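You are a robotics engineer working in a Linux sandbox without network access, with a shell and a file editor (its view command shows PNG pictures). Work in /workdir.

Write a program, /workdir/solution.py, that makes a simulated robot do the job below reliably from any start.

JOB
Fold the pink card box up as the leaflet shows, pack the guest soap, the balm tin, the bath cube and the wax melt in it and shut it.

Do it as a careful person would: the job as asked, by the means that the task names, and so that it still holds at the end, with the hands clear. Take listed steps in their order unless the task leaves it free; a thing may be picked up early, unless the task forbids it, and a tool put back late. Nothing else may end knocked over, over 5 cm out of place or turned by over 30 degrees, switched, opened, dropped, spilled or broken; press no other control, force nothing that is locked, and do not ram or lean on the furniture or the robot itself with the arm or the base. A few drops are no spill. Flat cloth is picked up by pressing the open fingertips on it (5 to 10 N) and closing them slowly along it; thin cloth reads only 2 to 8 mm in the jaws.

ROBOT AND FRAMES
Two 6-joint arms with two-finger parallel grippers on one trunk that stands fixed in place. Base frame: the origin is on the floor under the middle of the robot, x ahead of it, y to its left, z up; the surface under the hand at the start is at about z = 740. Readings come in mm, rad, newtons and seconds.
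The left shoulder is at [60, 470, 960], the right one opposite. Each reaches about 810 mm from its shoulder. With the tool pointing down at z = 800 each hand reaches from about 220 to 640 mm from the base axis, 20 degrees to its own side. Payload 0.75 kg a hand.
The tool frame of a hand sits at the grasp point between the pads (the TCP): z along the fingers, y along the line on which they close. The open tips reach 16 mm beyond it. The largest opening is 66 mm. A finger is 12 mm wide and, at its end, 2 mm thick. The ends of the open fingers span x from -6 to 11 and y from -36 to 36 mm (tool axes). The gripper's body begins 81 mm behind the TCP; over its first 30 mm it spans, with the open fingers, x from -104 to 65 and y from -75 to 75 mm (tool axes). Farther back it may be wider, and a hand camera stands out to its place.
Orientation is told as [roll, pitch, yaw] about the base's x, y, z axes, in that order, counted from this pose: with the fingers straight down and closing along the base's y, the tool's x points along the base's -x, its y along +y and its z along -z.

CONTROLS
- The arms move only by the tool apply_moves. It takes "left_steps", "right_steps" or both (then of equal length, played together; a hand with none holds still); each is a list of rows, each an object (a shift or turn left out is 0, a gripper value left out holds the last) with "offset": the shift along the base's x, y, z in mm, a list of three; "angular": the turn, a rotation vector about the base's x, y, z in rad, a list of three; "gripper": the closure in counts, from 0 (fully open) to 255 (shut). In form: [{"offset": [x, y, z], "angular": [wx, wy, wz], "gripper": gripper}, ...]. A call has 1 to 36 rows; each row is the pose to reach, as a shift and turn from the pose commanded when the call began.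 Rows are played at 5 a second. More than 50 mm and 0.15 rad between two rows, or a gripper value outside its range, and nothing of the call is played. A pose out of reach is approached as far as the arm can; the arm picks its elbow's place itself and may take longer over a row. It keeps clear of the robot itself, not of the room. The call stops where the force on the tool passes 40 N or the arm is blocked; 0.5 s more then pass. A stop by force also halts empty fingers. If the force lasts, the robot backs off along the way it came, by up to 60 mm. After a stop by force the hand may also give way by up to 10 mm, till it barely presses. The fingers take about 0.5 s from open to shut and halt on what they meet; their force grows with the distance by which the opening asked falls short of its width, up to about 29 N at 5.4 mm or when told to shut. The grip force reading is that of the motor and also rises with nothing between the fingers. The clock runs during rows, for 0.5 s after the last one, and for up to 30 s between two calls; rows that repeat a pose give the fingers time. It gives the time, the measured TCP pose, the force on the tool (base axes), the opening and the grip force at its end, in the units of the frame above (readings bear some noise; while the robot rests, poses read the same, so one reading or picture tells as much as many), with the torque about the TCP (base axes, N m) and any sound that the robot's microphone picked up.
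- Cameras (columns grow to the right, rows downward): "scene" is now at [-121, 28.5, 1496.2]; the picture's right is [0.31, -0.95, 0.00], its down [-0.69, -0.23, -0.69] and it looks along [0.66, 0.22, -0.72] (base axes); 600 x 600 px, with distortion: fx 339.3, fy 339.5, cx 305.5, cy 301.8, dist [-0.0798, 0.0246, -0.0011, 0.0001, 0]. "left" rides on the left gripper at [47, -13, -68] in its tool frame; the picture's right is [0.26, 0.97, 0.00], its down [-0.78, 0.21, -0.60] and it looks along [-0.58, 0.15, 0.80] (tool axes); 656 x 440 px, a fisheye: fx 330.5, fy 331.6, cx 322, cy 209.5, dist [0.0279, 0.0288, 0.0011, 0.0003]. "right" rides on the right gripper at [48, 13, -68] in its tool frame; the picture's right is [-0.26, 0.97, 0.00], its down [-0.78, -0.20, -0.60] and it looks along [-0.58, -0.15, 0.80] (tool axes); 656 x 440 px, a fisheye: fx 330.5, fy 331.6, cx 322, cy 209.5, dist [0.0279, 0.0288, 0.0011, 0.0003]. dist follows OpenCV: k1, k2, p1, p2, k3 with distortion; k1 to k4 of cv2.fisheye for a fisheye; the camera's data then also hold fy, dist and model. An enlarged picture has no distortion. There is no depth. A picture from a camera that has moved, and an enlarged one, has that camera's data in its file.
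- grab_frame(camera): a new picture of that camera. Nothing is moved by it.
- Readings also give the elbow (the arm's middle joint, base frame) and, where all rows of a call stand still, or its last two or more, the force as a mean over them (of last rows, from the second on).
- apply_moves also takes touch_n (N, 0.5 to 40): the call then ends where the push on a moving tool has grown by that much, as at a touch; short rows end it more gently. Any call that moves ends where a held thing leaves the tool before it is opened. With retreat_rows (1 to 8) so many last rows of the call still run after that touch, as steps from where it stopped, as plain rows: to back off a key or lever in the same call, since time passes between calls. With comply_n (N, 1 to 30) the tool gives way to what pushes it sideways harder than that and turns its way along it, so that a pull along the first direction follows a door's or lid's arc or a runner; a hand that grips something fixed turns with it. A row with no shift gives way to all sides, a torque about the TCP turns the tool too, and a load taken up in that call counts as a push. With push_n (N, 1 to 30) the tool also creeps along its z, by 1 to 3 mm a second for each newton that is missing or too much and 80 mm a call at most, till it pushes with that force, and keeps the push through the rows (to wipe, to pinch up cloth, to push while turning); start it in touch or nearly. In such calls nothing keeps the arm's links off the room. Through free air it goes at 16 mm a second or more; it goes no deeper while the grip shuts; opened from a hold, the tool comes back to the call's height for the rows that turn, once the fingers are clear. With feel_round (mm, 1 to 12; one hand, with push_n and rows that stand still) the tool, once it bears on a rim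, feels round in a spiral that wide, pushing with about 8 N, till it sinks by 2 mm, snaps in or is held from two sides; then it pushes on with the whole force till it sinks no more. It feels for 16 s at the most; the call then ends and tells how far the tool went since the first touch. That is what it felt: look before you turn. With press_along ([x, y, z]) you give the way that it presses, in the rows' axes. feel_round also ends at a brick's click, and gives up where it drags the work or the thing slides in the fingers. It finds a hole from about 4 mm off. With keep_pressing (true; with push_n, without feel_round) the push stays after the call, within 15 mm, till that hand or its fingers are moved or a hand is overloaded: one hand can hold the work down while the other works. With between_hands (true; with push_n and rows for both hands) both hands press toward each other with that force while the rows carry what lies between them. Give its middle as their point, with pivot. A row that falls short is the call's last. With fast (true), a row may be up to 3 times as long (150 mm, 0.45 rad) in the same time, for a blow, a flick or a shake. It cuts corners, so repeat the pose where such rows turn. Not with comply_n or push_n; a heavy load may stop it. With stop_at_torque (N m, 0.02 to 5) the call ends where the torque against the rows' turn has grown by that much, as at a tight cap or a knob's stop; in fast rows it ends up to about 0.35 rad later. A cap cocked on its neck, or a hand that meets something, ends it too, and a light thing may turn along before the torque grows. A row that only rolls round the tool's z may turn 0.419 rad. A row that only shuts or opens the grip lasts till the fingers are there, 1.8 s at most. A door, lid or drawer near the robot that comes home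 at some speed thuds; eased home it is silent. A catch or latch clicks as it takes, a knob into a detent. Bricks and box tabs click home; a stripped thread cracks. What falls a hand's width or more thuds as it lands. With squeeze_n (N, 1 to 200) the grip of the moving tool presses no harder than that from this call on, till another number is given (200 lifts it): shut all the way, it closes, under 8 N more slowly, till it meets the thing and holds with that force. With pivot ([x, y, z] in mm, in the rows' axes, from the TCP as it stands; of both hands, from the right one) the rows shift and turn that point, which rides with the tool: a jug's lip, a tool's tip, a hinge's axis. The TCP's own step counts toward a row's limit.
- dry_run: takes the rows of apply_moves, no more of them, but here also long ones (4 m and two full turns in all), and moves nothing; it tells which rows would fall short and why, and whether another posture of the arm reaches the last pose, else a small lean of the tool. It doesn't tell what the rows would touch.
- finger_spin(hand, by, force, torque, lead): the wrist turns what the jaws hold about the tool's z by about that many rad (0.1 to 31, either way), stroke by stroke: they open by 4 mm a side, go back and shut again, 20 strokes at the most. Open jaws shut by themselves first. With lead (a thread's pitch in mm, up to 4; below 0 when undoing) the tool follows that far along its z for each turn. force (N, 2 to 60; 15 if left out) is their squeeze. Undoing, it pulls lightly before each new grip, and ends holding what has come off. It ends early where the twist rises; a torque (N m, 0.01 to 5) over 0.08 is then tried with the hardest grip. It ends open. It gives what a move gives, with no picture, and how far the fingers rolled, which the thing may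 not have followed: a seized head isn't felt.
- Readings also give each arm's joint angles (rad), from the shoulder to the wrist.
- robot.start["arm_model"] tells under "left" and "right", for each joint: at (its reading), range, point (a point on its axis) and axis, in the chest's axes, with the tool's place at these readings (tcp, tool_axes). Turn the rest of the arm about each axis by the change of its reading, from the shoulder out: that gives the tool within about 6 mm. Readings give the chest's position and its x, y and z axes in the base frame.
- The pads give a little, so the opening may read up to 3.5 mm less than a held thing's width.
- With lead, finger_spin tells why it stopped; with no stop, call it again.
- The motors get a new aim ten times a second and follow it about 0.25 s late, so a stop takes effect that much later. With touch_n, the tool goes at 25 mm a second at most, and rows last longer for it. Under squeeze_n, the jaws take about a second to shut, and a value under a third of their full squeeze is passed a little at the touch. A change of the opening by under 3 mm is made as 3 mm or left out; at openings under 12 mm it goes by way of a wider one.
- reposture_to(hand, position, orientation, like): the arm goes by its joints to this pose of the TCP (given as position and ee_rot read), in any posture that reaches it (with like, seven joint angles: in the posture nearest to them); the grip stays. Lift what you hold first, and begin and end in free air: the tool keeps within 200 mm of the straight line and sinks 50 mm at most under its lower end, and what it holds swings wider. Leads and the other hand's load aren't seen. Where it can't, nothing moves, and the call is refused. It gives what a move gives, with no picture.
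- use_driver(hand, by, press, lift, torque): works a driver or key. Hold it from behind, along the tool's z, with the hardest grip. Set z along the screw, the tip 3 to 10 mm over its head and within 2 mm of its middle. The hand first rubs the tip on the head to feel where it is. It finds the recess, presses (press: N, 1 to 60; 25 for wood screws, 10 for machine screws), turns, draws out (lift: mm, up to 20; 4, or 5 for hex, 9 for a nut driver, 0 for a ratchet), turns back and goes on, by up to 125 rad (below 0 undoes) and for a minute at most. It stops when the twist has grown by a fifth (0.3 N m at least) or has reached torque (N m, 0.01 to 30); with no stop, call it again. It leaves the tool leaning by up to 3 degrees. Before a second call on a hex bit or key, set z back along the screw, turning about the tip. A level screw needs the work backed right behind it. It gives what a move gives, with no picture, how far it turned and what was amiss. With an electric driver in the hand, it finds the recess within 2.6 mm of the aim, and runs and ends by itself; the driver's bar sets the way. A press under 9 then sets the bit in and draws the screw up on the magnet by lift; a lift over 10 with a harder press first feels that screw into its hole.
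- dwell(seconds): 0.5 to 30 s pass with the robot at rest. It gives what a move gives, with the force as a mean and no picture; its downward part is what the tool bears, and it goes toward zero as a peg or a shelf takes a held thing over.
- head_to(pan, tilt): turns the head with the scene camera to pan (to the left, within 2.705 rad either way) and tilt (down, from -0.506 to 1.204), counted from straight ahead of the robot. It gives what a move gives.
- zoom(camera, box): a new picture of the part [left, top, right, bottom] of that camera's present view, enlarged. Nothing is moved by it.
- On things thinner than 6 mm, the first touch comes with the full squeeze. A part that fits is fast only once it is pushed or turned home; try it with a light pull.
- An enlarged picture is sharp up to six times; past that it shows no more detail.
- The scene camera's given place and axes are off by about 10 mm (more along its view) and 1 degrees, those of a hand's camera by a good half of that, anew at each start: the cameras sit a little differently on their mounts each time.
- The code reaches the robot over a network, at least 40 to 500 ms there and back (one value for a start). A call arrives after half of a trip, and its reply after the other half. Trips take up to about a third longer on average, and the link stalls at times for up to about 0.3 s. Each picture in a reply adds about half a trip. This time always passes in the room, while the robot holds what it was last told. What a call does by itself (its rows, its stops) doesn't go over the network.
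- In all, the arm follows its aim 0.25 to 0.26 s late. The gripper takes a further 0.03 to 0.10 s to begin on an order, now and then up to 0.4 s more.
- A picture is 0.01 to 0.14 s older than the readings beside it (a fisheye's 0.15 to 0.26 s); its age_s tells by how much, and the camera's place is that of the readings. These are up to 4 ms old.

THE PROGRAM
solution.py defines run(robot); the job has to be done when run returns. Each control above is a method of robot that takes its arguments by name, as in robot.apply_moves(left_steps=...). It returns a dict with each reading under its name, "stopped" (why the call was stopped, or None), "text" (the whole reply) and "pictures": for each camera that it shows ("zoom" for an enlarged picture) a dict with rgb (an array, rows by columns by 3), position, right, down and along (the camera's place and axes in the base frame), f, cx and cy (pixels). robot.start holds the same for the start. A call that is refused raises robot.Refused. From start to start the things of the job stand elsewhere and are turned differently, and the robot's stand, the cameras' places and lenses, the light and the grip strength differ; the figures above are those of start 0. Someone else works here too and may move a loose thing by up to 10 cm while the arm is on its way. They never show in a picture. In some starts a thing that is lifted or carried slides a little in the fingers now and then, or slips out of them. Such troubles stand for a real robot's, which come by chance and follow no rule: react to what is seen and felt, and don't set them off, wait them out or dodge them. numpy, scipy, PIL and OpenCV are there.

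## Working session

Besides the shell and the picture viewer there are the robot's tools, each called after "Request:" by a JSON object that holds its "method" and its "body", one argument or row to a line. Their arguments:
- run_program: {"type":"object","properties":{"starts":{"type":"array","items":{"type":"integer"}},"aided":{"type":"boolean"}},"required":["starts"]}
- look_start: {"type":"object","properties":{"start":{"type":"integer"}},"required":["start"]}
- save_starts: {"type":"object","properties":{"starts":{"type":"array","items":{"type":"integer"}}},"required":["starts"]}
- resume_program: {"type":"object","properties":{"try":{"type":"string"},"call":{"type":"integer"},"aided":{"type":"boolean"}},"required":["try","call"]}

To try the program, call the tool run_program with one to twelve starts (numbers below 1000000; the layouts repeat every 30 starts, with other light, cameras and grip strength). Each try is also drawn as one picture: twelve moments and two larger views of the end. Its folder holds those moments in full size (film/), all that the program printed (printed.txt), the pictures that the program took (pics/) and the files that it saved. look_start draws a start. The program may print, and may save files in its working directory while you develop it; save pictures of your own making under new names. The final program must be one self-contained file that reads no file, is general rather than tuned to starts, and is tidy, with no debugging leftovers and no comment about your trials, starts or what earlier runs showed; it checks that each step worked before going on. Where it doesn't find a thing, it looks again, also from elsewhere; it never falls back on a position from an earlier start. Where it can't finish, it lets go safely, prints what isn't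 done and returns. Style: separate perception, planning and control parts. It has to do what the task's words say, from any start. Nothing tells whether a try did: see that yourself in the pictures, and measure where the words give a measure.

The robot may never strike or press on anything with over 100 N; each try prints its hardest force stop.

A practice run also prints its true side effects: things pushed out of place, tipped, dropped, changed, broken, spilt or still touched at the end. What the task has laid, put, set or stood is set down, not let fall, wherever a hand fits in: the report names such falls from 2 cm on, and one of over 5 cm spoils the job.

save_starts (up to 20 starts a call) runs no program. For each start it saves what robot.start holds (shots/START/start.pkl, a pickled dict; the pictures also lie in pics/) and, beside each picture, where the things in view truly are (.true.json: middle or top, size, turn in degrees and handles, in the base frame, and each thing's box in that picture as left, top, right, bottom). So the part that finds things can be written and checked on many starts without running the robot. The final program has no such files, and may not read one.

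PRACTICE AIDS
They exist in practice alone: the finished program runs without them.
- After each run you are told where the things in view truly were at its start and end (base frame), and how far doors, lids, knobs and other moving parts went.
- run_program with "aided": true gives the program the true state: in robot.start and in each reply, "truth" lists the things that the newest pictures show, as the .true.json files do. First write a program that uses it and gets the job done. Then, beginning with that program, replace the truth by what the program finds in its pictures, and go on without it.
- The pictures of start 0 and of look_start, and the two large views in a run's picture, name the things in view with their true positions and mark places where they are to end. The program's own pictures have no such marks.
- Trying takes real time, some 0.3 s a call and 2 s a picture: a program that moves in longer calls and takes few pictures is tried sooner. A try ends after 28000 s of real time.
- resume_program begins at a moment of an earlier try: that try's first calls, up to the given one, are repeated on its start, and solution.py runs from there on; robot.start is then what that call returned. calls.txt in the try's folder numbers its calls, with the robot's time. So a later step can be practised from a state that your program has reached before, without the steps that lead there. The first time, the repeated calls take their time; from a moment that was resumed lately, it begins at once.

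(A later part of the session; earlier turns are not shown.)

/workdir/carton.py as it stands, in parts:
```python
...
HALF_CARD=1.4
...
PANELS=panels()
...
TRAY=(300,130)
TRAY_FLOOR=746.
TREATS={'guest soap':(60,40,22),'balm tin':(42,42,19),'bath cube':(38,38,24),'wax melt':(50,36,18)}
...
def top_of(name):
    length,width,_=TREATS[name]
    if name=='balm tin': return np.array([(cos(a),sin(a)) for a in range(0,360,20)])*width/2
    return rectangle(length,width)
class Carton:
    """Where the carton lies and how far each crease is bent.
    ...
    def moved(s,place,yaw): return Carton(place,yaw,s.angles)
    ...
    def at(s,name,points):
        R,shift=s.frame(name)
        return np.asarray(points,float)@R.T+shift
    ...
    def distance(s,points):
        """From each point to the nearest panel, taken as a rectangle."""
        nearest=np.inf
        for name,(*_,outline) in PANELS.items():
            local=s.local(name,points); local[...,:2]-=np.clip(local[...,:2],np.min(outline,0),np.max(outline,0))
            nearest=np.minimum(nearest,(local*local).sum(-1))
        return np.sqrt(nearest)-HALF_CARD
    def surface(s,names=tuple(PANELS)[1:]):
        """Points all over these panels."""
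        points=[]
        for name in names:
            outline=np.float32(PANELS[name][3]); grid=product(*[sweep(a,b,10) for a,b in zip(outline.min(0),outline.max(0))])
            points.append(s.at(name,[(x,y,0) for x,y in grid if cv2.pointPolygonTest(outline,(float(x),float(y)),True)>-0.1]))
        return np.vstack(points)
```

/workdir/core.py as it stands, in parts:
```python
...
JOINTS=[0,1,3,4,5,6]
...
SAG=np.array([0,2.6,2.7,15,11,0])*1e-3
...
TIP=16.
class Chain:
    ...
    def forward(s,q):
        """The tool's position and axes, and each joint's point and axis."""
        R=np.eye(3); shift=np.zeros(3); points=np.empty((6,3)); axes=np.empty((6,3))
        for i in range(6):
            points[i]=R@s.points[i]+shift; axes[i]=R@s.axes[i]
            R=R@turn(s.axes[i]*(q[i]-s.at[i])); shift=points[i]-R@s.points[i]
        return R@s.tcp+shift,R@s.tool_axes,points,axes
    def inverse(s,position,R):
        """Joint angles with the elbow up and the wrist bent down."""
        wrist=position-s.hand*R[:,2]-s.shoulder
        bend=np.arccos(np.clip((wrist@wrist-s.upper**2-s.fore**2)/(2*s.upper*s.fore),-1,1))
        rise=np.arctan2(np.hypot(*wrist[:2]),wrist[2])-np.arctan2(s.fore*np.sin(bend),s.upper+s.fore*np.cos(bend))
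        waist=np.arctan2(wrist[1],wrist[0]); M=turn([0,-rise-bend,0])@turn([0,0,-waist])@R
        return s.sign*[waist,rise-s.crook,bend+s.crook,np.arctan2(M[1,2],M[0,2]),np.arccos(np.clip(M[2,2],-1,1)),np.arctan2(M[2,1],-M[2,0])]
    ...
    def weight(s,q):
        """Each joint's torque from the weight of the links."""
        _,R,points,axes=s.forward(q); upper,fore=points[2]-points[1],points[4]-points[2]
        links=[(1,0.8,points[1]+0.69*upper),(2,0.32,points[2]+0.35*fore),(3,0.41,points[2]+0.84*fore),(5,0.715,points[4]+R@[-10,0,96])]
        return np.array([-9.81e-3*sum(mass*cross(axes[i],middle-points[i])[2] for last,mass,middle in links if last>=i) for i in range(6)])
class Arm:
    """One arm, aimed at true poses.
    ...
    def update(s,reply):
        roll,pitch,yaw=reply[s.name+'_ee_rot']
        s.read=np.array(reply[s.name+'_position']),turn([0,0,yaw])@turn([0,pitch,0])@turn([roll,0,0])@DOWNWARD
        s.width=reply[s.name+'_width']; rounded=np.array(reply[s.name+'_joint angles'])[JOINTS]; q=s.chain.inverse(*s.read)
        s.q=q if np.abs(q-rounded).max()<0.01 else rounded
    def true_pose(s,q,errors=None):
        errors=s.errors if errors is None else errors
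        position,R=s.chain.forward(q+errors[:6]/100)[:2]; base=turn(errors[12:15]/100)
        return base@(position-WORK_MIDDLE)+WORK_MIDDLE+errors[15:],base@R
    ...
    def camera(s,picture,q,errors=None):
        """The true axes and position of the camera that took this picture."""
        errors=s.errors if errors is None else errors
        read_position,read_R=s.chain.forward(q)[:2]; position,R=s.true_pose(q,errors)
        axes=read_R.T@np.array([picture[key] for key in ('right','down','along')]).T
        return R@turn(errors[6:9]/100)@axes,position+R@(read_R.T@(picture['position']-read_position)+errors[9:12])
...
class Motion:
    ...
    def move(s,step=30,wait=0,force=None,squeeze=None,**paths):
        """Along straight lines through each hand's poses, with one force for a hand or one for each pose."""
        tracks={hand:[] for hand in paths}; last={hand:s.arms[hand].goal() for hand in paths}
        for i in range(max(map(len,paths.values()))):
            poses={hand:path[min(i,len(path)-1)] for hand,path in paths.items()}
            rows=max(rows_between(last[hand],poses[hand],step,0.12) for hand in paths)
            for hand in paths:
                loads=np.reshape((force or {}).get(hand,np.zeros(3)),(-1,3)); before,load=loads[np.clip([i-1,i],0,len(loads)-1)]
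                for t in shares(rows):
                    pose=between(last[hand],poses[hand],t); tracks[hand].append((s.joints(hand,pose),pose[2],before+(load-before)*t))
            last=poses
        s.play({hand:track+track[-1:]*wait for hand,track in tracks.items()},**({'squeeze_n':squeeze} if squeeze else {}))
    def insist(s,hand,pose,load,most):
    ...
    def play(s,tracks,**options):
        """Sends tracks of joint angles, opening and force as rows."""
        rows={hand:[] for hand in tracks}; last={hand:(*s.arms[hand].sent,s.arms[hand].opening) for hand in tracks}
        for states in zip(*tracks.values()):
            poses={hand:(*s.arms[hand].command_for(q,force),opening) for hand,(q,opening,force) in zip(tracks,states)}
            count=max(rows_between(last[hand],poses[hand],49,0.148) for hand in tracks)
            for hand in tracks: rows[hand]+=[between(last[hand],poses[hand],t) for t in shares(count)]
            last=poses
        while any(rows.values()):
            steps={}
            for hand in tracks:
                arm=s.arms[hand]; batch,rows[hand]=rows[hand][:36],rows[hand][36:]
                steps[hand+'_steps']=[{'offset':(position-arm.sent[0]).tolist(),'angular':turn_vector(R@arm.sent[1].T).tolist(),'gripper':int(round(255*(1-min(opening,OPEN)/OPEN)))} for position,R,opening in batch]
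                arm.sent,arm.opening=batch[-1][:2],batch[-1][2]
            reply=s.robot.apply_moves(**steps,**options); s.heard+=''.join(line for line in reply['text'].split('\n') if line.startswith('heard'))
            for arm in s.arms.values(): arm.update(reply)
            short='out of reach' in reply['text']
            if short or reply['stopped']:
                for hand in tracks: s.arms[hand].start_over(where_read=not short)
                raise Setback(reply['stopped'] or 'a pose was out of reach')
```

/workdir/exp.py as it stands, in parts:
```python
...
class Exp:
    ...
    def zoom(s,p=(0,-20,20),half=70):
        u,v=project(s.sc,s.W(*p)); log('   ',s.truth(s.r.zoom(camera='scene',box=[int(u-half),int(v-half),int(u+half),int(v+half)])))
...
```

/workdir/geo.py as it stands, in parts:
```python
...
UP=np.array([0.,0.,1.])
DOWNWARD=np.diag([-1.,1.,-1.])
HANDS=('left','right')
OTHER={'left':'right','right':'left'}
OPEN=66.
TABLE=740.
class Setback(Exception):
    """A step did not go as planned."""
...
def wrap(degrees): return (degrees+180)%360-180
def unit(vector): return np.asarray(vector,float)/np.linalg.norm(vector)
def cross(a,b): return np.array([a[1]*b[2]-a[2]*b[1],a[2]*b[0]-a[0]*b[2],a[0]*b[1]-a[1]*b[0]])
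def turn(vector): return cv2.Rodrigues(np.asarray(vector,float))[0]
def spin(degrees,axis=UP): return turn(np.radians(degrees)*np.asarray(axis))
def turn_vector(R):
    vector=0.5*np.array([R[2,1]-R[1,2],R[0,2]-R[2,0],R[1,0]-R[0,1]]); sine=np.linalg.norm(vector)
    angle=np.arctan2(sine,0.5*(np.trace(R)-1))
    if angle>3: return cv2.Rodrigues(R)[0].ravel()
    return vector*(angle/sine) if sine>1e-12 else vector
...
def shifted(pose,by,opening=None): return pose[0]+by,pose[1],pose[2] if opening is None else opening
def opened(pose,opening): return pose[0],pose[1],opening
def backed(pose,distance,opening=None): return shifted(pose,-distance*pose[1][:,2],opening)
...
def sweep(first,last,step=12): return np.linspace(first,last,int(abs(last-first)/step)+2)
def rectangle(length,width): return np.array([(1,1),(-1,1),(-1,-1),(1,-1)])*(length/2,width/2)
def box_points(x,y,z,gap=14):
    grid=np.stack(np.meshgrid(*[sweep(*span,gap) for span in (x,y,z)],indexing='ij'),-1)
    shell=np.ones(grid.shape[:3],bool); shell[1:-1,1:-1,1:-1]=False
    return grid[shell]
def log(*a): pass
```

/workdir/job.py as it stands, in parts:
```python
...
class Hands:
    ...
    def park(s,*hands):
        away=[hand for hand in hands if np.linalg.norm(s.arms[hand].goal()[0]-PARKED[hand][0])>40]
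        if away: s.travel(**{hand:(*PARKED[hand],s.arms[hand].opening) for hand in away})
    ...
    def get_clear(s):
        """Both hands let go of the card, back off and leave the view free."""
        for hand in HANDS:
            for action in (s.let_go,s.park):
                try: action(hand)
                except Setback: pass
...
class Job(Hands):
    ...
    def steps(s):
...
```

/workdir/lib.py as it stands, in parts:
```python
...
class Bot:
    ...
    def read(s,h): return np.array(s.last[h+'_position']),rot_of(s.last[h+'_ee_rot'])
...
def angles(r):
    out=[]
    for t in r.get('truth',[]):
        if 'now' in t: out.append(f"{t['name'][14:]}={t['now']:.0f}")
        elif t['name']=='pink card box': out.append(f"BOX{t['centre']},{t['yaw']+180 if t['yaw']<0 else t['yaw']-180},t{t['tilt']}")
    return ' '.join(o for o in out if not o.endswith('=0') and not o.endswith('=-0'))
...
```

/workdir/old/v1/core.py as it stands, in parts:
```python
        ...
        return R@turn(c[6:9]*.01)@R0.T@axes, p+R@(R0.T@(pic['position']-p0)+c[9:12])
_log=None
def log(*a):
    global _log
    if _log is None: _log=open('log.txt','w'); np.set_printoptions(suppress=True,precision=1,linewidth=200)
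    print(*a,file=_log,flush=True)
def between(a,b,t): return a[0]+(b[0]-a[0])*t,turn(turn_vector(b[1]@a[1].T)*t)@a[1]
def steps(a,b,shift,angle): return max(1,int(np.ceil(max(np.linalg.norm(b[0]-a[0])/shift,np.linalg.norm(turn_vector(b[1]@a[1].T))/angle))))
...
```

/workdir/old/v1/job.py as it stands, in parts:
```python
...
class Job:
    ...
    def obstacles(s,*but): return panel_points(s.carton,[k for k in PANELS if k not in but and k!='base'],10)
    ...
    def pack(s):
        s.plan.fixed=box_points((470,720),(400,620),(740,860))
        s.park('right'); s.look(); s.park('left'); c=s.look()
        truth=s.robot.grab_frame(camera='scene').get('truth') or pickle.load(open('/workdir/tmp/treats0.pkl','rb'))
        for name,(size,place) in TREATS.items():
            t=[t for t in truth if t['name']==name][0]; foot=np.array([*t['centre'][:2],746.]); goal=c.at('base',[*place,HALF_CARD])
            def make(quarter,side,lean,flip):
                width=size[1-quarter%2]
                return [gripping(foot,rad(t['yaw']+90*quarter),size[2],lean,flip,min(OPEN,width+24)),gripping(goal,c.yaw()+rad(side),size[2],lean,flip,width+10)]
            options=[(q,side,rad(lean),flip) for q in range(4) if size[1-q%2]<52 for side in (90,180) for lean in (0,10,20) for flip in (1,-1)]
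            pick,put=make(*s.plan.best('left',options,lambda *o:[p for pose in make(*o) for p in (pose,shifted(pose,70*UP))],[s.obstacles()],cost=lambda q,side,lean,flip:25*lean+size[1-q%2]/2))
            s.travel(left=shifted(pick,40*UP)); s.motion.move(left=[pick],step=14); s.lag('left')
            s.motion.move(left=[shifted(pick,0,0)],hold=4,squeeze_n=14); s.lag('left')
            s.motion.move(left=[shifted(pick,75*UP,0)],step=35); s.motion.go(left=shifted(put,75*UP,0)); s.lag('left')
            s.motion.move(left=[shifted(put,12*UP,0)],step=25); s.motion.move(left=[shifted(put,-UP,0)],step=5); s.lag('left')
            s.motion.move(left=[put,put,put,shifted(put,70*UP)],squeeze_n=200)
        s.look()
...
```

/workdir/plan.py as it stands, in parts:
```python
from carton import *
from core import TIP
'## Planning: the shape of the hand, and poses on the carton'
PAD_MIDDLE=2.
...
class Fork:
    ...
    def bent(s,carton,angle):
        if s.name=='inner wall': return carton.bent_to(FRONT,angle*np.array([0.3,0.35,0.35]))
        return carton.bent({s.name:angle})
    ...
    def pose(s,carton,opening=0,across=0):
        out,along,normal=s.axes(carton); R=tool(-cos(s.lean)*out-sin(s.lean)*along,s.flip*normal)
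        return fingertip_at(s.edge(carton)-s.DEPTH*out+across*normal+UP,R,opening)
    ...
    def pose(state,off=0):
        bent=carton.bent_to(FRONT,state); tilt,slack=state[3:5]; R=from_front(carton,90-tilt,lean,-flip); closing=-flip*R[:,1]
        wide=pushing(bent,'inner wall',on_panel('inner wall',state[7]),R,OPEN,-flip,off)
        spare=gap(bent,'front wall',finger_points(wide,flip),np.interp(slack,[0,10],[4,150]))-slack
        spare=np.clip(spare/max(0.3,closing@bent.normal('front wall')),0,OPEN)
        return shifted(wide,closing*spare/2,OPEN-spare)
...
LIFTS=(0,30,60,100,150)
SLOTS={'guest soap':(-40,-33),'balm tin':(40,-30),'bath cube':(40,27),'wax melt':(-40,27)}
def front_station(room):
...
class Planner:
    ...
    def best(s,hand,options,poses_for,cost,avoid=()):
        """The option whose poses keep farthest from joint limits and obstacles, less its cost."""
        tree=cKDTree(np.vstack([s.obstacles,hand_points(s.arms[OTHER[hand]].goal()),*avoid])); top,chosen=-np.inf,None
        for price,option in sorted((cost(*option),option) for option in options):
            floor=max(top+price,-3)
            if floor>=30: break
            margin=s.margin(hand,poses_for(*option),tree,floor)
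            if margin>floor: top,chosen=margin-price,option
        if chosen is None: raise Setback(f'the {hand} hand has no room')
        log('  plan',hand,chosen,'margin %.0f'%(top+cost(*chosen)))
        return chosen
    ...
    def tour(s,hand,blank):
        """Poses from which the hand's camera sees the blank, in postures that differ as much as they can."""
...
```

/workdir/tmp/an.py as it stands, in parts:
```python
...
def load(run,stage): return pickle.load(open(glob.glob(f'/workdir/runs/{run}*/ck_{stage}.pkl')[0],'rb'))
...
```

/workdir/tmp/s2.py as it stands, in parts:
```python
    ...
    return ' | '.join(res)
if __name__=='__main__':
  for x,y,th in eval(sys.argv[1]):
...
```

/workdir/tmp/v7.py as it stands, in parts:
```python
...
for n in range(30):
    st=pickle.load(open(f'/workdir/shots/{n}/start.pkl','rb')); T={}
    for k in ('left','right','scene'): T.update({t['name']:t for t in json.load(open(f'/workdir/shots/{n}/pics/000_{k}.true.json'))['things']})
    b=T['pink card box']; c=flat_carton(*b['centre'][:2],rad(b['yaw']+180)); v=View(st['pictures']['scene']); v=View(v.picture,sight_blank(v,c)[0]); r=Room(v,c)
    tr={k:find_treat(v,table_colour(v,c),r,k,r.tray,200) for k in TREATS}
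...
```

```bash
cd /workdir; python3 - <<'P'
s=open('plan.py').read()
s=s.replace("from core import TIP\n","")
open('plan.py','w').write(s)
s=open('core.py').read().replace("TIP=16.\n",""); s=s.replace("int(round(255*(1-min(opening,OPEN)/OPEN)))","int(round(255*(1-opening/OPEN)))"); open('core.py','w').write(s)
s=open('geo.py').read().replace("OPEN=66.\n","OPEN=66.\nTIP=16.\n").replace("def opened(pose,opening): return pose[0],pose[1],opening","def opened(pose,opening): return pose[0],pose[1],min(opening,OPEN)")
s=s.replace("def log(*a): pass\n",'''_log=None
def log(*a):
    global _log
    if _log is None: _log=open('log.txt','w'); np.set_printoptions(suppress=True,precision=1,linewidth=200)
    print(*a,file=_log,flush=True)
''')
open('geo.py','w').write(s)
P
cat > vision.py <<'P'
from carton import *
'## Perception: pictures'
def blurred(image,sigma): return cv2.GaussianBlur(image.astype(np.float32),(0,0),sigma)
def sample(image,pixels):
    """Image values at (column, row) places; 0 outside the image."""
    return map_coordinates(image,pixels.reshape(-1,2).T[::-1],order=1).reshape(pixels.shape[:-1])
def given_camera(picture): return np.array([picture[key] for key in ('right','down','along')]).T,np.array(picture['position'])
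class View:
    """A picture, the axes and position of its camera, and where it shows pink card (1), something else (-1) or the dark robot (0)."""
    def __init__(s,picture,camera=None):
        s.picture=picture; s.axes,s.position=s.camera=camera or given_camera(picture)
        s.rgb=blurred(picture['rgb'],0.8); red,green,blue=cv2.split(s.rgb); bright=np.percentile(red,90)
        s.pink=(red+blue-2*green)/(red+green+blue+30)
        dark=(red<0.28*bright)|((red<0.5*bright)&(red-blue<0.1*bright))
        dark=cv2.morphologyEx(dark.astype(np.uint8),cv2.MORPH_OPEN,np.ones((5,5)))
        s.clear=1-cv2.dilate(dark,np.ones((7,7))).astype(np.float32)
        s.card=np.where(blue>red,-1,np.clip((s.pink-0.035)/0.03,-1,1))*s.clear
    def project(s,points,camera=None):
        axes,position=camera or s.camera; picture=s.picture; lens=picture.get('dist')
        x,y,z=np.moveaxis((np.asarray(points,float)-position)@axes,-1,0)
        if picture.get('model')=='fisheye':
            radius=np.hypot(x,y)+1e-9; angle=np.arctan2(radius,z); scale=angle*np.polyval([*lens[::-1],1],angle**2)/radius
        else:
            scale=1/np.maximum(z,1)
            if lens is not None: scale=scale*np.polyval([lens[1],lens[0],1],np.minimum((x*x+y*y)*scale**2,3))
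        return np.stack([picture['f']*x*scale+picture['cx'],picture.get('fy',picture['f'])*y*scale+picture['cy']],-1)
    def against(s,wood):
        """Brightness and hue (two logarithms), both relative to the colour of the table."""
        red,green,blue=cv2.split((s.rgb+4)/np.float32(wood+4))
        return green,np.dstack([np.log(red/green),np.log(blue/green)])
class TopView:
    """A square grid on a level plane, on which shapes are sought."""
    def __init__(s,view,middle,reach,cell,z):
        span=np.arange(-reach,reach+cell/2,cell); s.cell=cell
        s.points=np.stack(np.meshgrid(middle[0]+span,middle[1]+span,[z],indexing='ij'),-1)[:,:,0]; s.pixels=view.project(s.points)
    def of(s,image): return sample(image,s.pixels).astype(np.float32)
    def stamp(s,outlines,yaw,radius):
        half=int(radius/s.cell); shape=np.zeros((2*half+1,)*2,np.uint8)
        for outline in outlines:
            corners=(np.array(outline)@spin(yaw)[:2,:2].T)[:,::-1]/s.cell+half
            cv2.fillPoly(shape,[np.int32(corners*16)],1,shift=4)
        return shape.astype(np.float32)
    def best_match(s,layers,yaws):
        """The score, place and yaw at which the layers' images agree most with their templates."""
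        best=(-np.inf,None,None)
        for yaw in yaws:
            scores=sum(cv2.matchTemplate(image,template,cv2.TM_CCORR) for image,template in layers(yaw))
            _,score,_,(column,row)=cv2.minMaxLoc(scores); half=(len(s.points)-len(scores))//2
            if score>best[0]: best=(score,s.points[row+half,column+half],float(yaw))
        return best
def ringed(shape,width):
    """A template that counts for a shape and against the ring round it."""
    template=2*shape-cv2.dilate(shape,np.ones((2*width+1,)*2))
    return template/np.abs(template).sum()
def along_lines(corners,gap):
    """Points on a polyline in a panel, each with the line's direction."""
    corners=np.pad(np.array(corners,float),((0,0),(0,1))); points,ways=[],[]
    for a,b in zip(corners,corners[1:]):
        count=int(np.linalg.norm(b-a)/gap); points+=[a+(b-a)*(i+0.5)/count for i in range(count)]; ways+=[unit(b-a)]*count
    return np.reshape(points,(-1,3)),np.reshape(ways,(-1,3))
'## Perception: the flat blank as a target for calibration'
HALF_RIM=[[(0,188.3),(35,188.3),(37,191.2),(69,191.2),(71,188.3),(92,188.3),(94,132.5),(97.5,132.5),(97.5,82)],
 [(99.5,80),(99.5,138),(136.5,138),(146,118.5),(146,78.2),(147.7,78.2),(147.7,-78.2),(146,-78.2),(146,-116),(136,-136),(99.5,-136),(99.5,-80)],
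 [(96.5,-82),(96.5,-132.6),(92,-132.6)],
 [(93,-139),(102,-141.5),(112,-149),(123,-163),(135.5,-186),(135.5,-262),(92,-278),(92,-285.7),(87,-285.7),(76.5,-327.6),(0,-327.6)],
 [(35,73),(72,73),(72,77.3),(35,77.3),(35,73)]]
'# How large the errors of an arm tend to be.'
ERROR_SPREAD=np.array([1,1,1,2.5,2.5,5,.7,.7,.7,4,4,4,.4,.4,.4,3,3,3])
def blank_rim(blank):
    """Points on the rim of the flat blank's upper face, and the outward direction at each."""
    points,ways=(np.vstack(part) for part in zip(*[along_lines(line,4.3) for line in HALF_RIM]))
    points,outward=(np.vstack([half,half*[-1,1,1]]) for half in (points,np.cross(UP,ways)))
    return blank.at('base',points+HALF_CARD*UP),outward@blank.axes.T
def find_blank(view,middle,reach,yaws):
    """The flat blank that best matches the pink of the view, and how well it does (up to 1)."""
    top=TopView(view,middle,reach+350,4,TABLE+2*HALF_CARD); outlines=[outline for *_,outline in PANELS.values()]
    table=np.percentile(top.of(np.clip(view.pink,-0.1,0.1)+1-view.clear)[87:-87,87:-87],10)
    image=top.of(blurred(np.clip((view.pink-np.clip(table,-0.08,-0.03)-0.065)/0.04,-1,1)*view.clear,0.7))
    score,place,yaw=top.best_match(lambda yaw:[(image,ringed(top.stamp(outlines,yaw,350),3))],yaws)
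    return Carton(place,yaw),score
def find_rim(view,camera,points,outward,reach):
    """Where the pink ends near each projected point: the pixels, their normals, and which of them were found."""
    pixels=view.project(points,camera); along=view.project(points+0.5*np.cross(outward,UP),camera)-pixels
    along/=np.linalg.norm(along,axis=1)[:,None]; normals=along[:,::-1]*[-1,1]
    normals*=np.sign(((view.project(points+0.5*outward,camera)-pixels)*normals).sum(1))[:,None]
    offsets=np.arange(-reach-2,reach+2.01,0.5); lines=pixels[:,None]+normals[:,None]*offsets[:,None]; colour=view.rgb@np.float32([1,-2,1])
    profiles=np.mean([sample(colour,lines+aside*along[:,None]) for aside in (-1.5,0,1.5)],0)
    drop=-2*gaussian_filter1d(profiles,1.5,axis=1,order=1); peak=(drop*np.exp(-0.5*(offsets/reach)**2))[:,5:-5].argmax(1)+5
    before,top,after=(drop[np.arange(len(points)),peak+k] for k in (-1,0,1))
    found=pixels+normals*(offsets[peak]+0.5*np.clip(0.5*(before-after)/(before-2*top+after-1e-6),-1,1))[:,None]
    in_the_open=np.min([sample(view.clear,found+k*normals) for k in (-3,0,3)],0)>0.9
    return found,normals,in_the_open&(top>4)
def moved_along(camera,old,new):
    """The camera that sees the new blank as this one sees the old."""
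    R=new.axes@old.axes.T
    return R@camera[0],new.centre+R@(camera[1]-old.centre)
def sight_blank(view,blank):
    """The camera that lays the blank's rim on the picture and the weights of its six values, or None if the rim does not fit."""
    seen,_=find_blank(view,blank.place,60,blank.yaw+np.arange(-9,10,1.5)); camera=moved_along(view.camera,seen,blank)
    points,outward=blank_rim(blank)
    def changed(by): return turn(by[:3]/100)@camera[0],camera[1]+by[3:]
    def misses(by): return np.r_[((view.project(points,changed(by))-found)*normals).sum(1)[usable],by*0.01*reach]
    for reach in (20,12,7,4,3,3):
        found,normals,usable=find_rim(view,camera,points,outward,reach)
        fit=least_squares(misses,np.zeros(6),loss='cauchy',f_scale=max(0.4,reach/6),max_nfev=15); camera=changed(fit.x)
    if (np.abs(fit.fun[:-6])<1).sum()<max(70,0.75*usable.sum()): return None
    spread=np.linalg.inv(fit.jac.T@fit.jac)+np.diag([0.01]*3+[0.1]*3)
    return camera,np.linalg.cholesky(np.linalg.inv(spread)).T
def calibrate(arms,sightings,blank):
    """Sets each arm's errors so that its camera stands where the sightings put it, and tells where the blank lies then."""
    def unpack(x): return dict(zip(HANDS,x[3:].reshape(2,-1)*ERROR_SPREAD)),Carton(blank.place+x[:2],blank.yaw+x[2])
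    def misses(x):
        errors,placed=unpack(x); parts=[]
        for hand,q,picture,(axes,position),weights in sightings:
            model=moved_along(arms[hand].camera(picture,q,errors[hand]),placed,blank)
            parts.append(weights@np.r_[100*turn_vector(model[0]@axes.T),model[1]-position])
        return np.concatenate([*parts,x[3:]])
    while min(sum(sighting[0]==hand for sighting in sightings) for hand in HANDS)>=4:
        fit=least_squares(misses,np.zeros(3+2*len(ERROR_SPREAD)),loss='soft_l1',ftol=1e-4)
        worst=np.abs(fit.fun[:6*len(sightings)]).reshape(-1,6).max(1); log('  calibration',worst)
        if worst.max()<5:
            errors,placed=unpack(fit.x)
            for hand in HANDS: arms[hand].errors=errors[hand]
            return placed
        del sightings[worst.argmax()]
    raise Setback('the hand cameras did not see the blank well')
'## Perception: the room and the treats'
'# The middle and the spread of each hue.'
HUES={'white':((-0.14,0.31),0.17),'tray':((0.16,0.12),0.25),'guest soap':((0.3,0.95),0.4),'balm tin':((-0.14,0.31),0.17),'bath cube':((-1.1,0.25),0.6),'wax melt':((0.03,-0.7),0.4)}
def likeness(hue,name):
    middle,spread=HUES[name]
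    return np.clip(2.5-2*np.linalg.norm(hue-middle,axis=2)/spread,0,1)
def table_colour(view,blank):
    """The colour round the flat blank."""
    points,outward=blank_rim(blank); pixels=view.project(points+20*outward); pixels=pixels[sample(view.card,pixels)<-0.9]
    return np.array([np.percentile(sample(channel,pixels),60) for channel in cv2.split(view.rgb)])
def patches(mask):
    """For each cell of the mask, the size of the patch that it is a part of."""
    _,labels,stats,_=cv2.connectedComponentsWithStats(mask.astype(np.uint8))
    return stats[labels,cv2.CC_STAT_AREA]*(labels>0)
class Room:
    """The table's near edge, the tray, the foot of the leaning leaflet, and points on what the hands must keep off."""
    def __init__(s,view,blank):
        top=TopView(view,(500,0),700,5,TABLE); x,y,_=np.moveaxis(top.points,-1,0)
        light,hue=view.against(table_colour(view,blank)); brightness=top.of(light)
        table=(brightness>0.58)&(top.of(np.linalg.norm(hue,axis=2))<0.14)
        share=(table|(top.of(view.card)>0.5))[:,abs(y[0])<400].mean(1)
        s.edge=x[(np.convolve(share,[1]*8+[-1]*8,'same')*(x[:,0]<400)).argmax(),0]
        brown=np.where(brightness<0.72,top.of(likeness(hue,'tray'))*(brightness>0.22),-1)*(x>s.edge)*(x<800)
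        _,middle,s.tray_yaw=top.best_match(lambda yaw:[(np.float32(brown),ringed(top.stamp([rectangle(*TRAY)],yaw,200),4))],range(0,180,2))
        s.tray=lowered(view,middle,-8); s.tray_right=(s.tray[1]+rectangle(*TRAY)@spin(s.tray_yaw)[1,:2]).min()
        white=patches(cv2.morphologyEx(np.uint8((top.of(likeness(hue,'white'))>0.5)&(brightness>0.8)&(x>s.edge)),cv2.MORPH_CLOSE,np.ones((3,3))))
        sheet=white==white.max(); s.leaflet=x[sheet].min(); span=y[sheet&(x<s.leaflet+80)]
        leaflet=[(s.leaflet+0.65*rise,along,TABLE+rise) for rise in range(0,280,14) for along in sweep(span.min(),span.max(),14)]
        known=(s.off_tray(top.points)<35)|(blank.distance(top.points)<25)|((x>s.leaflet-10)&(y>span.min()-90)&(y<span.max()+90))
        other=patches(cv2.morphologyEx(np.uint8(~table&~known&(x>s.edge+20)&(x<900)),cv2.MORPH_OPEN,np.ones((3,3))))>150
        s.obstacles=np.vstack([leaflet,*[top.points[::3,::3][other[::3,::3]]+rise*UP for rise in (25,55,85)]])
    def off_tray(s,points):
        """How far outside the tray's rim the points lie."""
        return (np.abs((points-s.tray)@spin(s.tray_yaw))[...,:2]-np.divide(TRAY,2)).max(-1)
def lowered(view,point,by):
    """The point that looks the same but lies this much lower."""
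    ray=point-view.position
    return point-by*ray/ray[2]
def find_treat(view,wood,room,name,middle,reach):
    """The point that a treat stands on and its yaw, from its coloured top and white label, or None."""
    length,width,height=TREATS[name]; top=TopView(view,middle,reach+45,1.5,TRAY_FLOOR+height); light,hue=view.against(wood)
    maps={kind:top.of(likeness(hue,kind)*np.clip(5*light-(2.5 if kind in ('white','balm tin') else 0.5),0,1)) for kind in ('white',*TREATS)}
    foreign=sum(image for kind,image in maps.items() if kind not in (name,'balm tin'))
    def layers(yaw):
        label=top.stamp([rectangle(0.76*length,0.7*width)],yaw,45); face=top.stamp([top_of(name)],yaw,45)
        frame,ring=face-label,cv2.dilate(face,np.ones((7,7)))-face
        return [(maps['white'],label/label.sum()),(maps[name],frame/frame.sum()),(foreign,-ring/ring.sum())]
    score,place,yaw=top.best_match(layers,[0] if name=='balm tin' else range(0,180,4)); log('    treat',name,place,yaw,'%.2f'%score)
    if score<1.05: return None
    return lowered(view,place,0 if room.off_tray(place)<0 else TRAY_FLOOR-TABLE)-height*UP,yaw
from tracker import *
'## Perception: the cameras'
class Eyes:
    """Takes the pictures and keeps what was learnt from them."""
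    def __init__(s,robot,arms):
        s.robot,s.arms=robot,arms; s.room=None; s.treats={}; s.wood={}
    def picture(s,camera): return s.robot.grab_frame(camera=camera)['pictures'][camera]
    def close_view(s,points,border):
        """The scene camera's picture, enlarged round the points."""
        pixels=s.wide.project(points); limits=np.array(s.wide.rgb.shape[1::-1])
        size=int(min(np.ptp(pixels,axis=0).max()+2*border*s.wide.picture['f']/950,limits.min()))
        left,top=map(int,np.clip((pixels.min(0)+pixels.max(0)-size)/2,0,limits-size))
        picture=s.robot.zoom(camera='scene',box=[left,top,left+size,top+size])['pictures']['zoom']
        return View(picture,s.wide.camera)
    def register(s,blank):
        """Sets the scene camera so that it sees the flat blank in this place."""
        sighting=sight_blank(s.close_view(blank_rim(blank)[0],60),blank)
        if not sighting: raise Setback('the outline of the blank was not found')
        s.wide=View(s.wide.picture,sighting[0])
    def first_look(s):
        """The blank and the room, to within a few centimetres."""
        for pan in (0.05,-0.3,0.4):
            s.robot.head_to(pan=pan,tilt=0.87); s.wide=View(s.picture('scene'))
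            blank,score=find_blank(s.wide,(420,-60),240,range(-180,180,3))
            if score>0.4:
                s.register(blank)
                return blank,Room(s.wide,blank)
        raise Setback('the blank is not in sight')
    def sight(s,hand,blank):
        view=View(s.picture(hand)); sighting=sight_blank(view,blank)
        return [(hand,s.arms[hand].q,view.picture,*sighting)] if sighting else []
    def settle(s,sightings,blank):
        """Calibrates all three cameras, if the blank has lain still, and gives its true place."""
        rim=blank_rim(blank)[0]; before=s.wide.project(rim); s.register(blank)
        if np.abs(s.wide.project(rim)-before).max()>0.6: raise Setback('the blank has moved')
        colours=[table_colour(View(picture,camera),blank) for hand,_,picture,camera,_ in sightings if hand=='left']
        placed=calibrate(s.arms,sightings,blank); s.wide=View(s.wide.picture,moved_along(s.wide.camera,blank,placed))
        s.wood={'scene':table_colour(s.wide,placed),'left':np.median(colours,0)}; s.room=Room(s.wide,placed)
        return placed
    def track(s,expected,loose):
        return track(s.close_view(expected.surface(),45),expected,loose)
    def find_treats(s,carton):
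        """On the tray, in the box or near them."""
        s.treats={}; places=np.vstack([s.room.tray+np.outer((-150,150),spin(s.room.tray_yaw)[:,0]),carton.surface(['base'])])
        middle=(places.min(0)+places.max(0))/2
        for border in (70,220):
            view=s.close_view(places,border)
            for name in TREATS:
                found=s.treats.get(name) or find_treat(view,s.wood['scene'],s.room,name,middle,np.abs(places-middle).max()+border)
                if found: s.treats[name]=found
            if len(s.treats)==len(TREATS): break
    def check_treat(s,name):
        """With the left hand's camera, from just above it."""
        arm=s.arms['left']; picture=s.picture('left'); view=View(picture,arm.camera(picture,arm.q))
        found=find_treat(view,s.wood['left'],s.room,name,s.treats[name][0],40)
        if not found: raise Setback(f'the {name} is not where it was')
        s.treats[name]=found
P
echo "def track(view,expected,loose): return expected" > tracker.py
cat > dev.py <<'P'
# dev only: call counting, checkpoints, truth
import pickle,os,glob,time,traceback
import job,vision
from job import *
NAMES={'right side':'near side','left side':'far side','right front ear':'near front ear','left front ear':'far front ear','right back ear':'near back ear','left back ear':'far back ear','right lid wing':'near wing','left lid wing':'far wing','lid flap':'flap'}
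SHORT={'base':'tilt','front wall':'F','wall top':'T','inner wall':'I','back wall':'B','lid':'L','flap':'P',**{k:''.join(w[0] for w in k.split()) for k in PANELS if k[:3] in('far','nea')}}
PIVOT={'near wing':(-92.1,-209.3),'far wing':(92.1,-209.3)}
class Counted:
    def __init__(s,robot,n=0): s.robot=robot; s.n=n; s.start=robot.start; s.Refused=robot.Refused; s.truth=None; s.time=0
    def __getattr__(s,k):
        f=getattr(s.robot,k)
        def g(**kw):
            s.n+=1; r=f(**kw); s.time=r.get('time_s',s.time)
            if k in('zoom','grab_frame'): s.truth=r.get('truth')
            for l in r['text'].split('\n'):
                if k=='apply_moves' and not l.startswith(('left_','right_','time_s','chest','head pan','stops so far')) and 'joints allow' not in l and l: log('  text:',l[:200])
            return r
        return g
def from_truth(truth,old):
    """-> carton, names seen"""
    ang=dict(old.angles); P=[];Q=[]
    T={NAMES.get(t['name'][14:],t['name'][14:]):t for t in truth if t['name'].startswith('pink card box')}
    for k,t in T.items():
        if 'now' in t: ang[k]=t['now']
    c=Carton((0,0),0,{**ang,'base':0})
    for k,t in T.items():
        if k=='': P.append(c.centre); Q.append(t['centre'])
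        elif 'pivot' in t and (PANELS[k][0]=='base' or PANELS[k][0] in T): P.append(c.at(PANELS[k][0],[*PIVOT.get(k,PANELS[k][1]),0])); Q.append(t['pivot'])
    if len(P)<4: return old.bent(ang),set(T)
    P=np.array(P,float)-c.centre;Q=np.array(Q,float); U,_,V=np.linalg.svd((Q-Q.mean(0)).T@(P-P.mean(0))); R=U@np.diag([1,1,np.linalg.det(U@V)])@V
    t=Q.mean(0)-R@P.mean(0); yaw=np.degrees(np.arctan2(R[1,0],R[0,0])); tilt=np.degrees(np.arcsin(R[2,1])); tilt=tilt if tilt>3.5 else 0
    c=Carton((0,0),yaw,{**ang,'base':tilt}); c=c.moved(t[:2]-c.centre[:2],yaw); c.lift=t[2]-c.centre[2]
    return c,set(T)
def show(c,old=None):
    return f"({c.place[0]:.0f},{c.place[1]:.0f},{c.yaw:.1f}) "+' '.join(f"{SHORT[k]}={v:.0f}" for k,v in c.angles.items() if abs(v-(old.angles[k] if old else 0))>1.4)
def differ(a,b):
    d=a.place-b.place; dy=wrap(a.yaw-b.yaw)
    return (f"d({d[0]:.1f},{d[1]:.1f},{dy:.1f}) " if np.abs(d).max()>1.5 or abs(dy)>.7 else '')+' '.join(f"{SHORT[k]}{v-b.angles[k]:+.0f}" for k,v in a.angles.items() if abs(v-b.angles[k])>(2.5 if k in('lid','base') else 4))
class DevEyes(Eyes):
    use_truth=False; gauge=None; last=None; true=None
    def close_view(s,*a):
        s.view=Eyes.close_view(s,*a); return s.view
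    def settle(s,*a):
        c=Eyes.settle(s,*a); r=s.room
        log('  room edge',r.edge,'leaflet',r.leaflet,'tray',r.tray,r.tray_yaw,'right %.0f'%r.tray_right,show(c))
        if s.robot.truth: s.gauge=(from_truth(s.robot.truth,c)[0],c); s.true=c; log('  gauge',differ(*s.gauge))
        return c
    def truly(s,expected):
        a,b=s.gauge; t,seen=from_truth(s.robot.truth,s.true.bent({k:expected.angles[k] for k in expected.angles if s.last is None or expected.angles[k]!=s.last.angles[k]}))
        s.true=t if len(seen)<3 else t.moved(b.place+spin(b.yaw-a.yaw)[:2,:2]@(t.place-a.place),t.yaw+b.yaw-a.yaw); return s.true,seen
    def track(s,expected,loose):
        if getattr(s.robot.robot,'fake',0): return expected
        t0=time.time()
        if s.use_truth: s.close_view(expected.surface(),45); c=None
        else: c=Eyes.track(s,expected,loose)
        view=s.view; t=seen=None
        if s.robot.truth and s.gauge: t,seen=s.truly(expected); c=c or t
        with open('looks.pkl','ab') as f: pickle.dump(dict(n=s.robot.n,picture={k:v for k,v in view.picture.items() if k!='rgb'},camera=view.camera,expected=expected,loose=list(loose),true=t,seen=seen,got=c,hands={h:(*a.true_pose(a.q),a.width) for h,a in s.arms.items()}),f)
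        log('   ',s.robot.n,show(c,s.last),('| ERR '+differ(c,t) if t and differ(c,t) else ''),getattr(c,'note','')); s.last=c
        return c
def spy(s):
    if s.eyes.gauge: s.robot_.zoom(camera='scene',box=[150,150,450,450]); log('      spy',' '.join(f"{t['name'][14:]}={t['now']:.0f}" for t in s.robot_.truth if t['name'][14:] in('back wall','lid','lid flap')))
job.Eyes=DevEyes
def link(j,robot): j.robot_=j.motion.robot=j.eyes.robot=robot
def run(robot,first=0,last=99,src=None,truth=False,spying=False):
    robot=Counted(robot); DevEyes.use_truth=truth
    if spying: job.spy=spy
    if src: j=pickle.load(open(glob.glob(f'/workdir/runs/{src}*/ck_{first}.pkl')[0],'rb')); robot.n=j.n
    else: j=Job(robot)
    for i,step in enumerate([*j.steps(),None] if 0 else each(j)):
        if i<first: continue
        j.n=robot.n; link(j,None); j.eyes.view=None; pickle.dump(j,open(f'ck_{i}.pkl','wb')); link(j,robot)
        log('==',i,'call',robot.n,'t',robot.time)
        if i==last or step is None: break
        try: step()
        except Unfinished as e: log('!! UNFINISHED',e); j.get_clear(); break
        except Exception: log(traceback.format_exc()); raise
def each(j):
    yield from j.steps()
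    yield None
P
cat > fake.py <<'P'
# offline dry run with a perfectly tracking arm (checks reach and typos):  fake.py LAYOUT...
import sys,pickle,os; sys.path.insert(0,'/workdir')
import dev,job,geo
from dev import *
from core import *
from scipy.spatial.transform import Rotation as Rot
class Fake:
    fake=1
    class Refused(Exception): pass
    def __init__(s,n):
        s.start=pickle.load(open(f'/workdir/shots/{n}/start.pkl','rb')); s.r=dict(s.start,text='',stopped=None,time_s=0)
        s.a={h:Arm(h,s.start) for h in HANDS}; s.cmd={h:s.a[h].sent for h in HANDS}; s.soft=0
    def apply_moves(s,**k):
        s.soft=k.get('squeeze_n',s.soft)
        for h in HANDS:
            if h+'_steps' not in k: continue
            p0,R0=s.cmd[h]; a=s.a[h]; row=k[h+'_steps'][-1]; p,R=p0+row['offset'],turn(row['angular'])@R0; a.q=a.chain.inverse(p,R)
            assert all(0<=r['gripper']<=255 for r in k[h+'_steps'])
            s.cmd[h]=(p,R); a.q=a.q+SAG*a.chain.weight(a.q); q=np.zeros(7); q[JOINTS]=a.q; p,R=a.chain.forward(a.q)[:2]
            s.r[h+'_joint angles']=q; s.r[h+'_position']=p; s.r[h+'_ee_rot']=Rot.from_matrix(R@DOWNWARD.T).as_euler('xyz'); s.r[h+'_width']=max(38 if s.soft==16 else 2,66*(1-row['gripper']/255)); n=len(k[h+'_steps'])
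        s.r['time_s']=round(s.r['time_s']+.2*n+.8,1)
        return dict(s.r,text='heard: click, click' if s.soft==9 else '')
    def dwell(s,**k): return dict(s.r)
def layout(n):
    import json
    st=pickle.load(open(f'/workdir/shots/{n}/start.pkl','rb')); L=pickle.load(open('/workdir/tmp/layouts2.pkl','rb')); return L[n]
def dry(n,last=99):
    blank,room,treats=layout(n)
    def survey(s): s.park(*HANDS); s.carton=blank; s.eyes.room=room; s.plan.obstacles=room.obstacles; s.eyes.treats=dict(treats); [s.plan.tour(h,blank) for h in HANDS]
    Job.survey=survey; DevEyes.find_treats=lambda s,c:0; DevEyes.check_treat=lambda s,n:0
    geo._log=None; dev.run(Fake(n),last=last)
if __name__=='__main__':
    for n in map(int,sys.argv[1:]):
        os.makedirs(f'/workdir/tmp/f{n}',exist_ok=True); os.chdir(f'/workdir/tmp/f{n}'); t=time.time()
        try: dry(n)
        except Exception: traceback.print_exc()
        step=0; out=[]
        for l in open('log.txt'):
            w=l.split()
            if w[0]=='==': step=w[1]; T=w[-1]
            elif w[0]=='plan' and int(w[-1])<8: out.append(f'{step}{w[1][0]}:{w[-1]}')
            elif w[0]=='!!': out.append(f"{step}:{' '.join(w[1:])}".replace('SETBACK the ','').replace(' hand has',''))
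        print(n,'T',T,'cpu %.0f'%(time.time()-t),' | '.join(dict.fromkeys(out)),flush=True)
P
cat > tmp/mk_layouts.py <<'P'
import sys; sys.path.insert(0,'/workdir')
import pickle,json,os; os.chdir('/workdir/tmp')
from vision import *
out={}
for n in range(30):
    st=pickle.load(open(f'/workdir/shots/{n}/start.pkl','rb')); T={}
    for k in ('left','right','scene'): T.update({t['name']:t for t in json.load(open(f'/workdir/shots/{n}/pics/000_{k}.true.json'))['things']})
    b=T['pink card box']; c=Carton(b['centre'],wrap(b['yaw']+180)); v=View(st['pictures']['scene']); sb=sight_blank(v,c); v=View(v.picture,sb[0]) if sb else v; r=Room(v,c)
    tr={k:(np.array([*T[k]['centre'][:2],746.]),T[k]['yaw']) for k in TREATS if k in T}
    y0=-40 if r.tray[1]>245 and n not in(15,) else -90
    ex=50*round(r.edge/50)+385; lf=r.obstacles[(r.obstacles[:,2]-740)%14==0]
    r.obstacles=np.vstack([lf]+[box_points((ex-145,ex+145),(y-110,y+110),(765,825),15) for y in(y0+525,y0-525)])
    out[n]=(c,r,tr); print(n,bool(sb),r.tray[:2].round(),round(r.tray_right),len(tr),end='; ')
pickle.dump(out,open('layouts2.pkl','wb'))
P
python3 tmp/mk_layouts.py; echo; python3 fake.py 0 6 12
```

```text
0 True [488. 282.] 207 4; 1 True [424. 322.] 251 4; 2 True [543. 277.] 202 4; 3 True [439. 267.] 182 4; 4 True [429. 228.] 152 4; 5 True [484. 267.] 177 4; 6 True [444. 277.] 207 4; 7 True [488. 233.] 157 4; 8 True [523.  35.] -126 4; 9 True [479. 277.] 202 4; 10 True [493. 262.] 177 4; 11 True [439. 272.] 187 4; 12 True [439. 213.] 142 4; 13 True [498. 287.] 222 4; 14 True [429. 228.] 152 4; 15 True [449. 257.] 187 4; 16 True [434. 218.] 153 4; 17 True [434. 233.] 157 4; 18 True [488. 267.] 177 4; 19 True [498. 272.] 202 4; 20 True [473. 257.] 192 4; 21 True [493. 262.] 192 4; 22 True [474. 263.] 192 4;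 23 True [414. 322.] 237 4; 24 True [478. 257.] 187 4; 25 True [508. 228.] 152 4; 26 True [478. 257.] 187 4; 27 True [503. 262.] 192 4; 28 True [469. 267.] 192 4; 29 True [444. 227.] 162 4; 
0 T 515.0 cpu 7 
6 T 547.6 cpu 5 4l:7 | 6l:2
12 T 122.2 cpu 2 4:left no room | 4:UNFINISHED folding the near side
```

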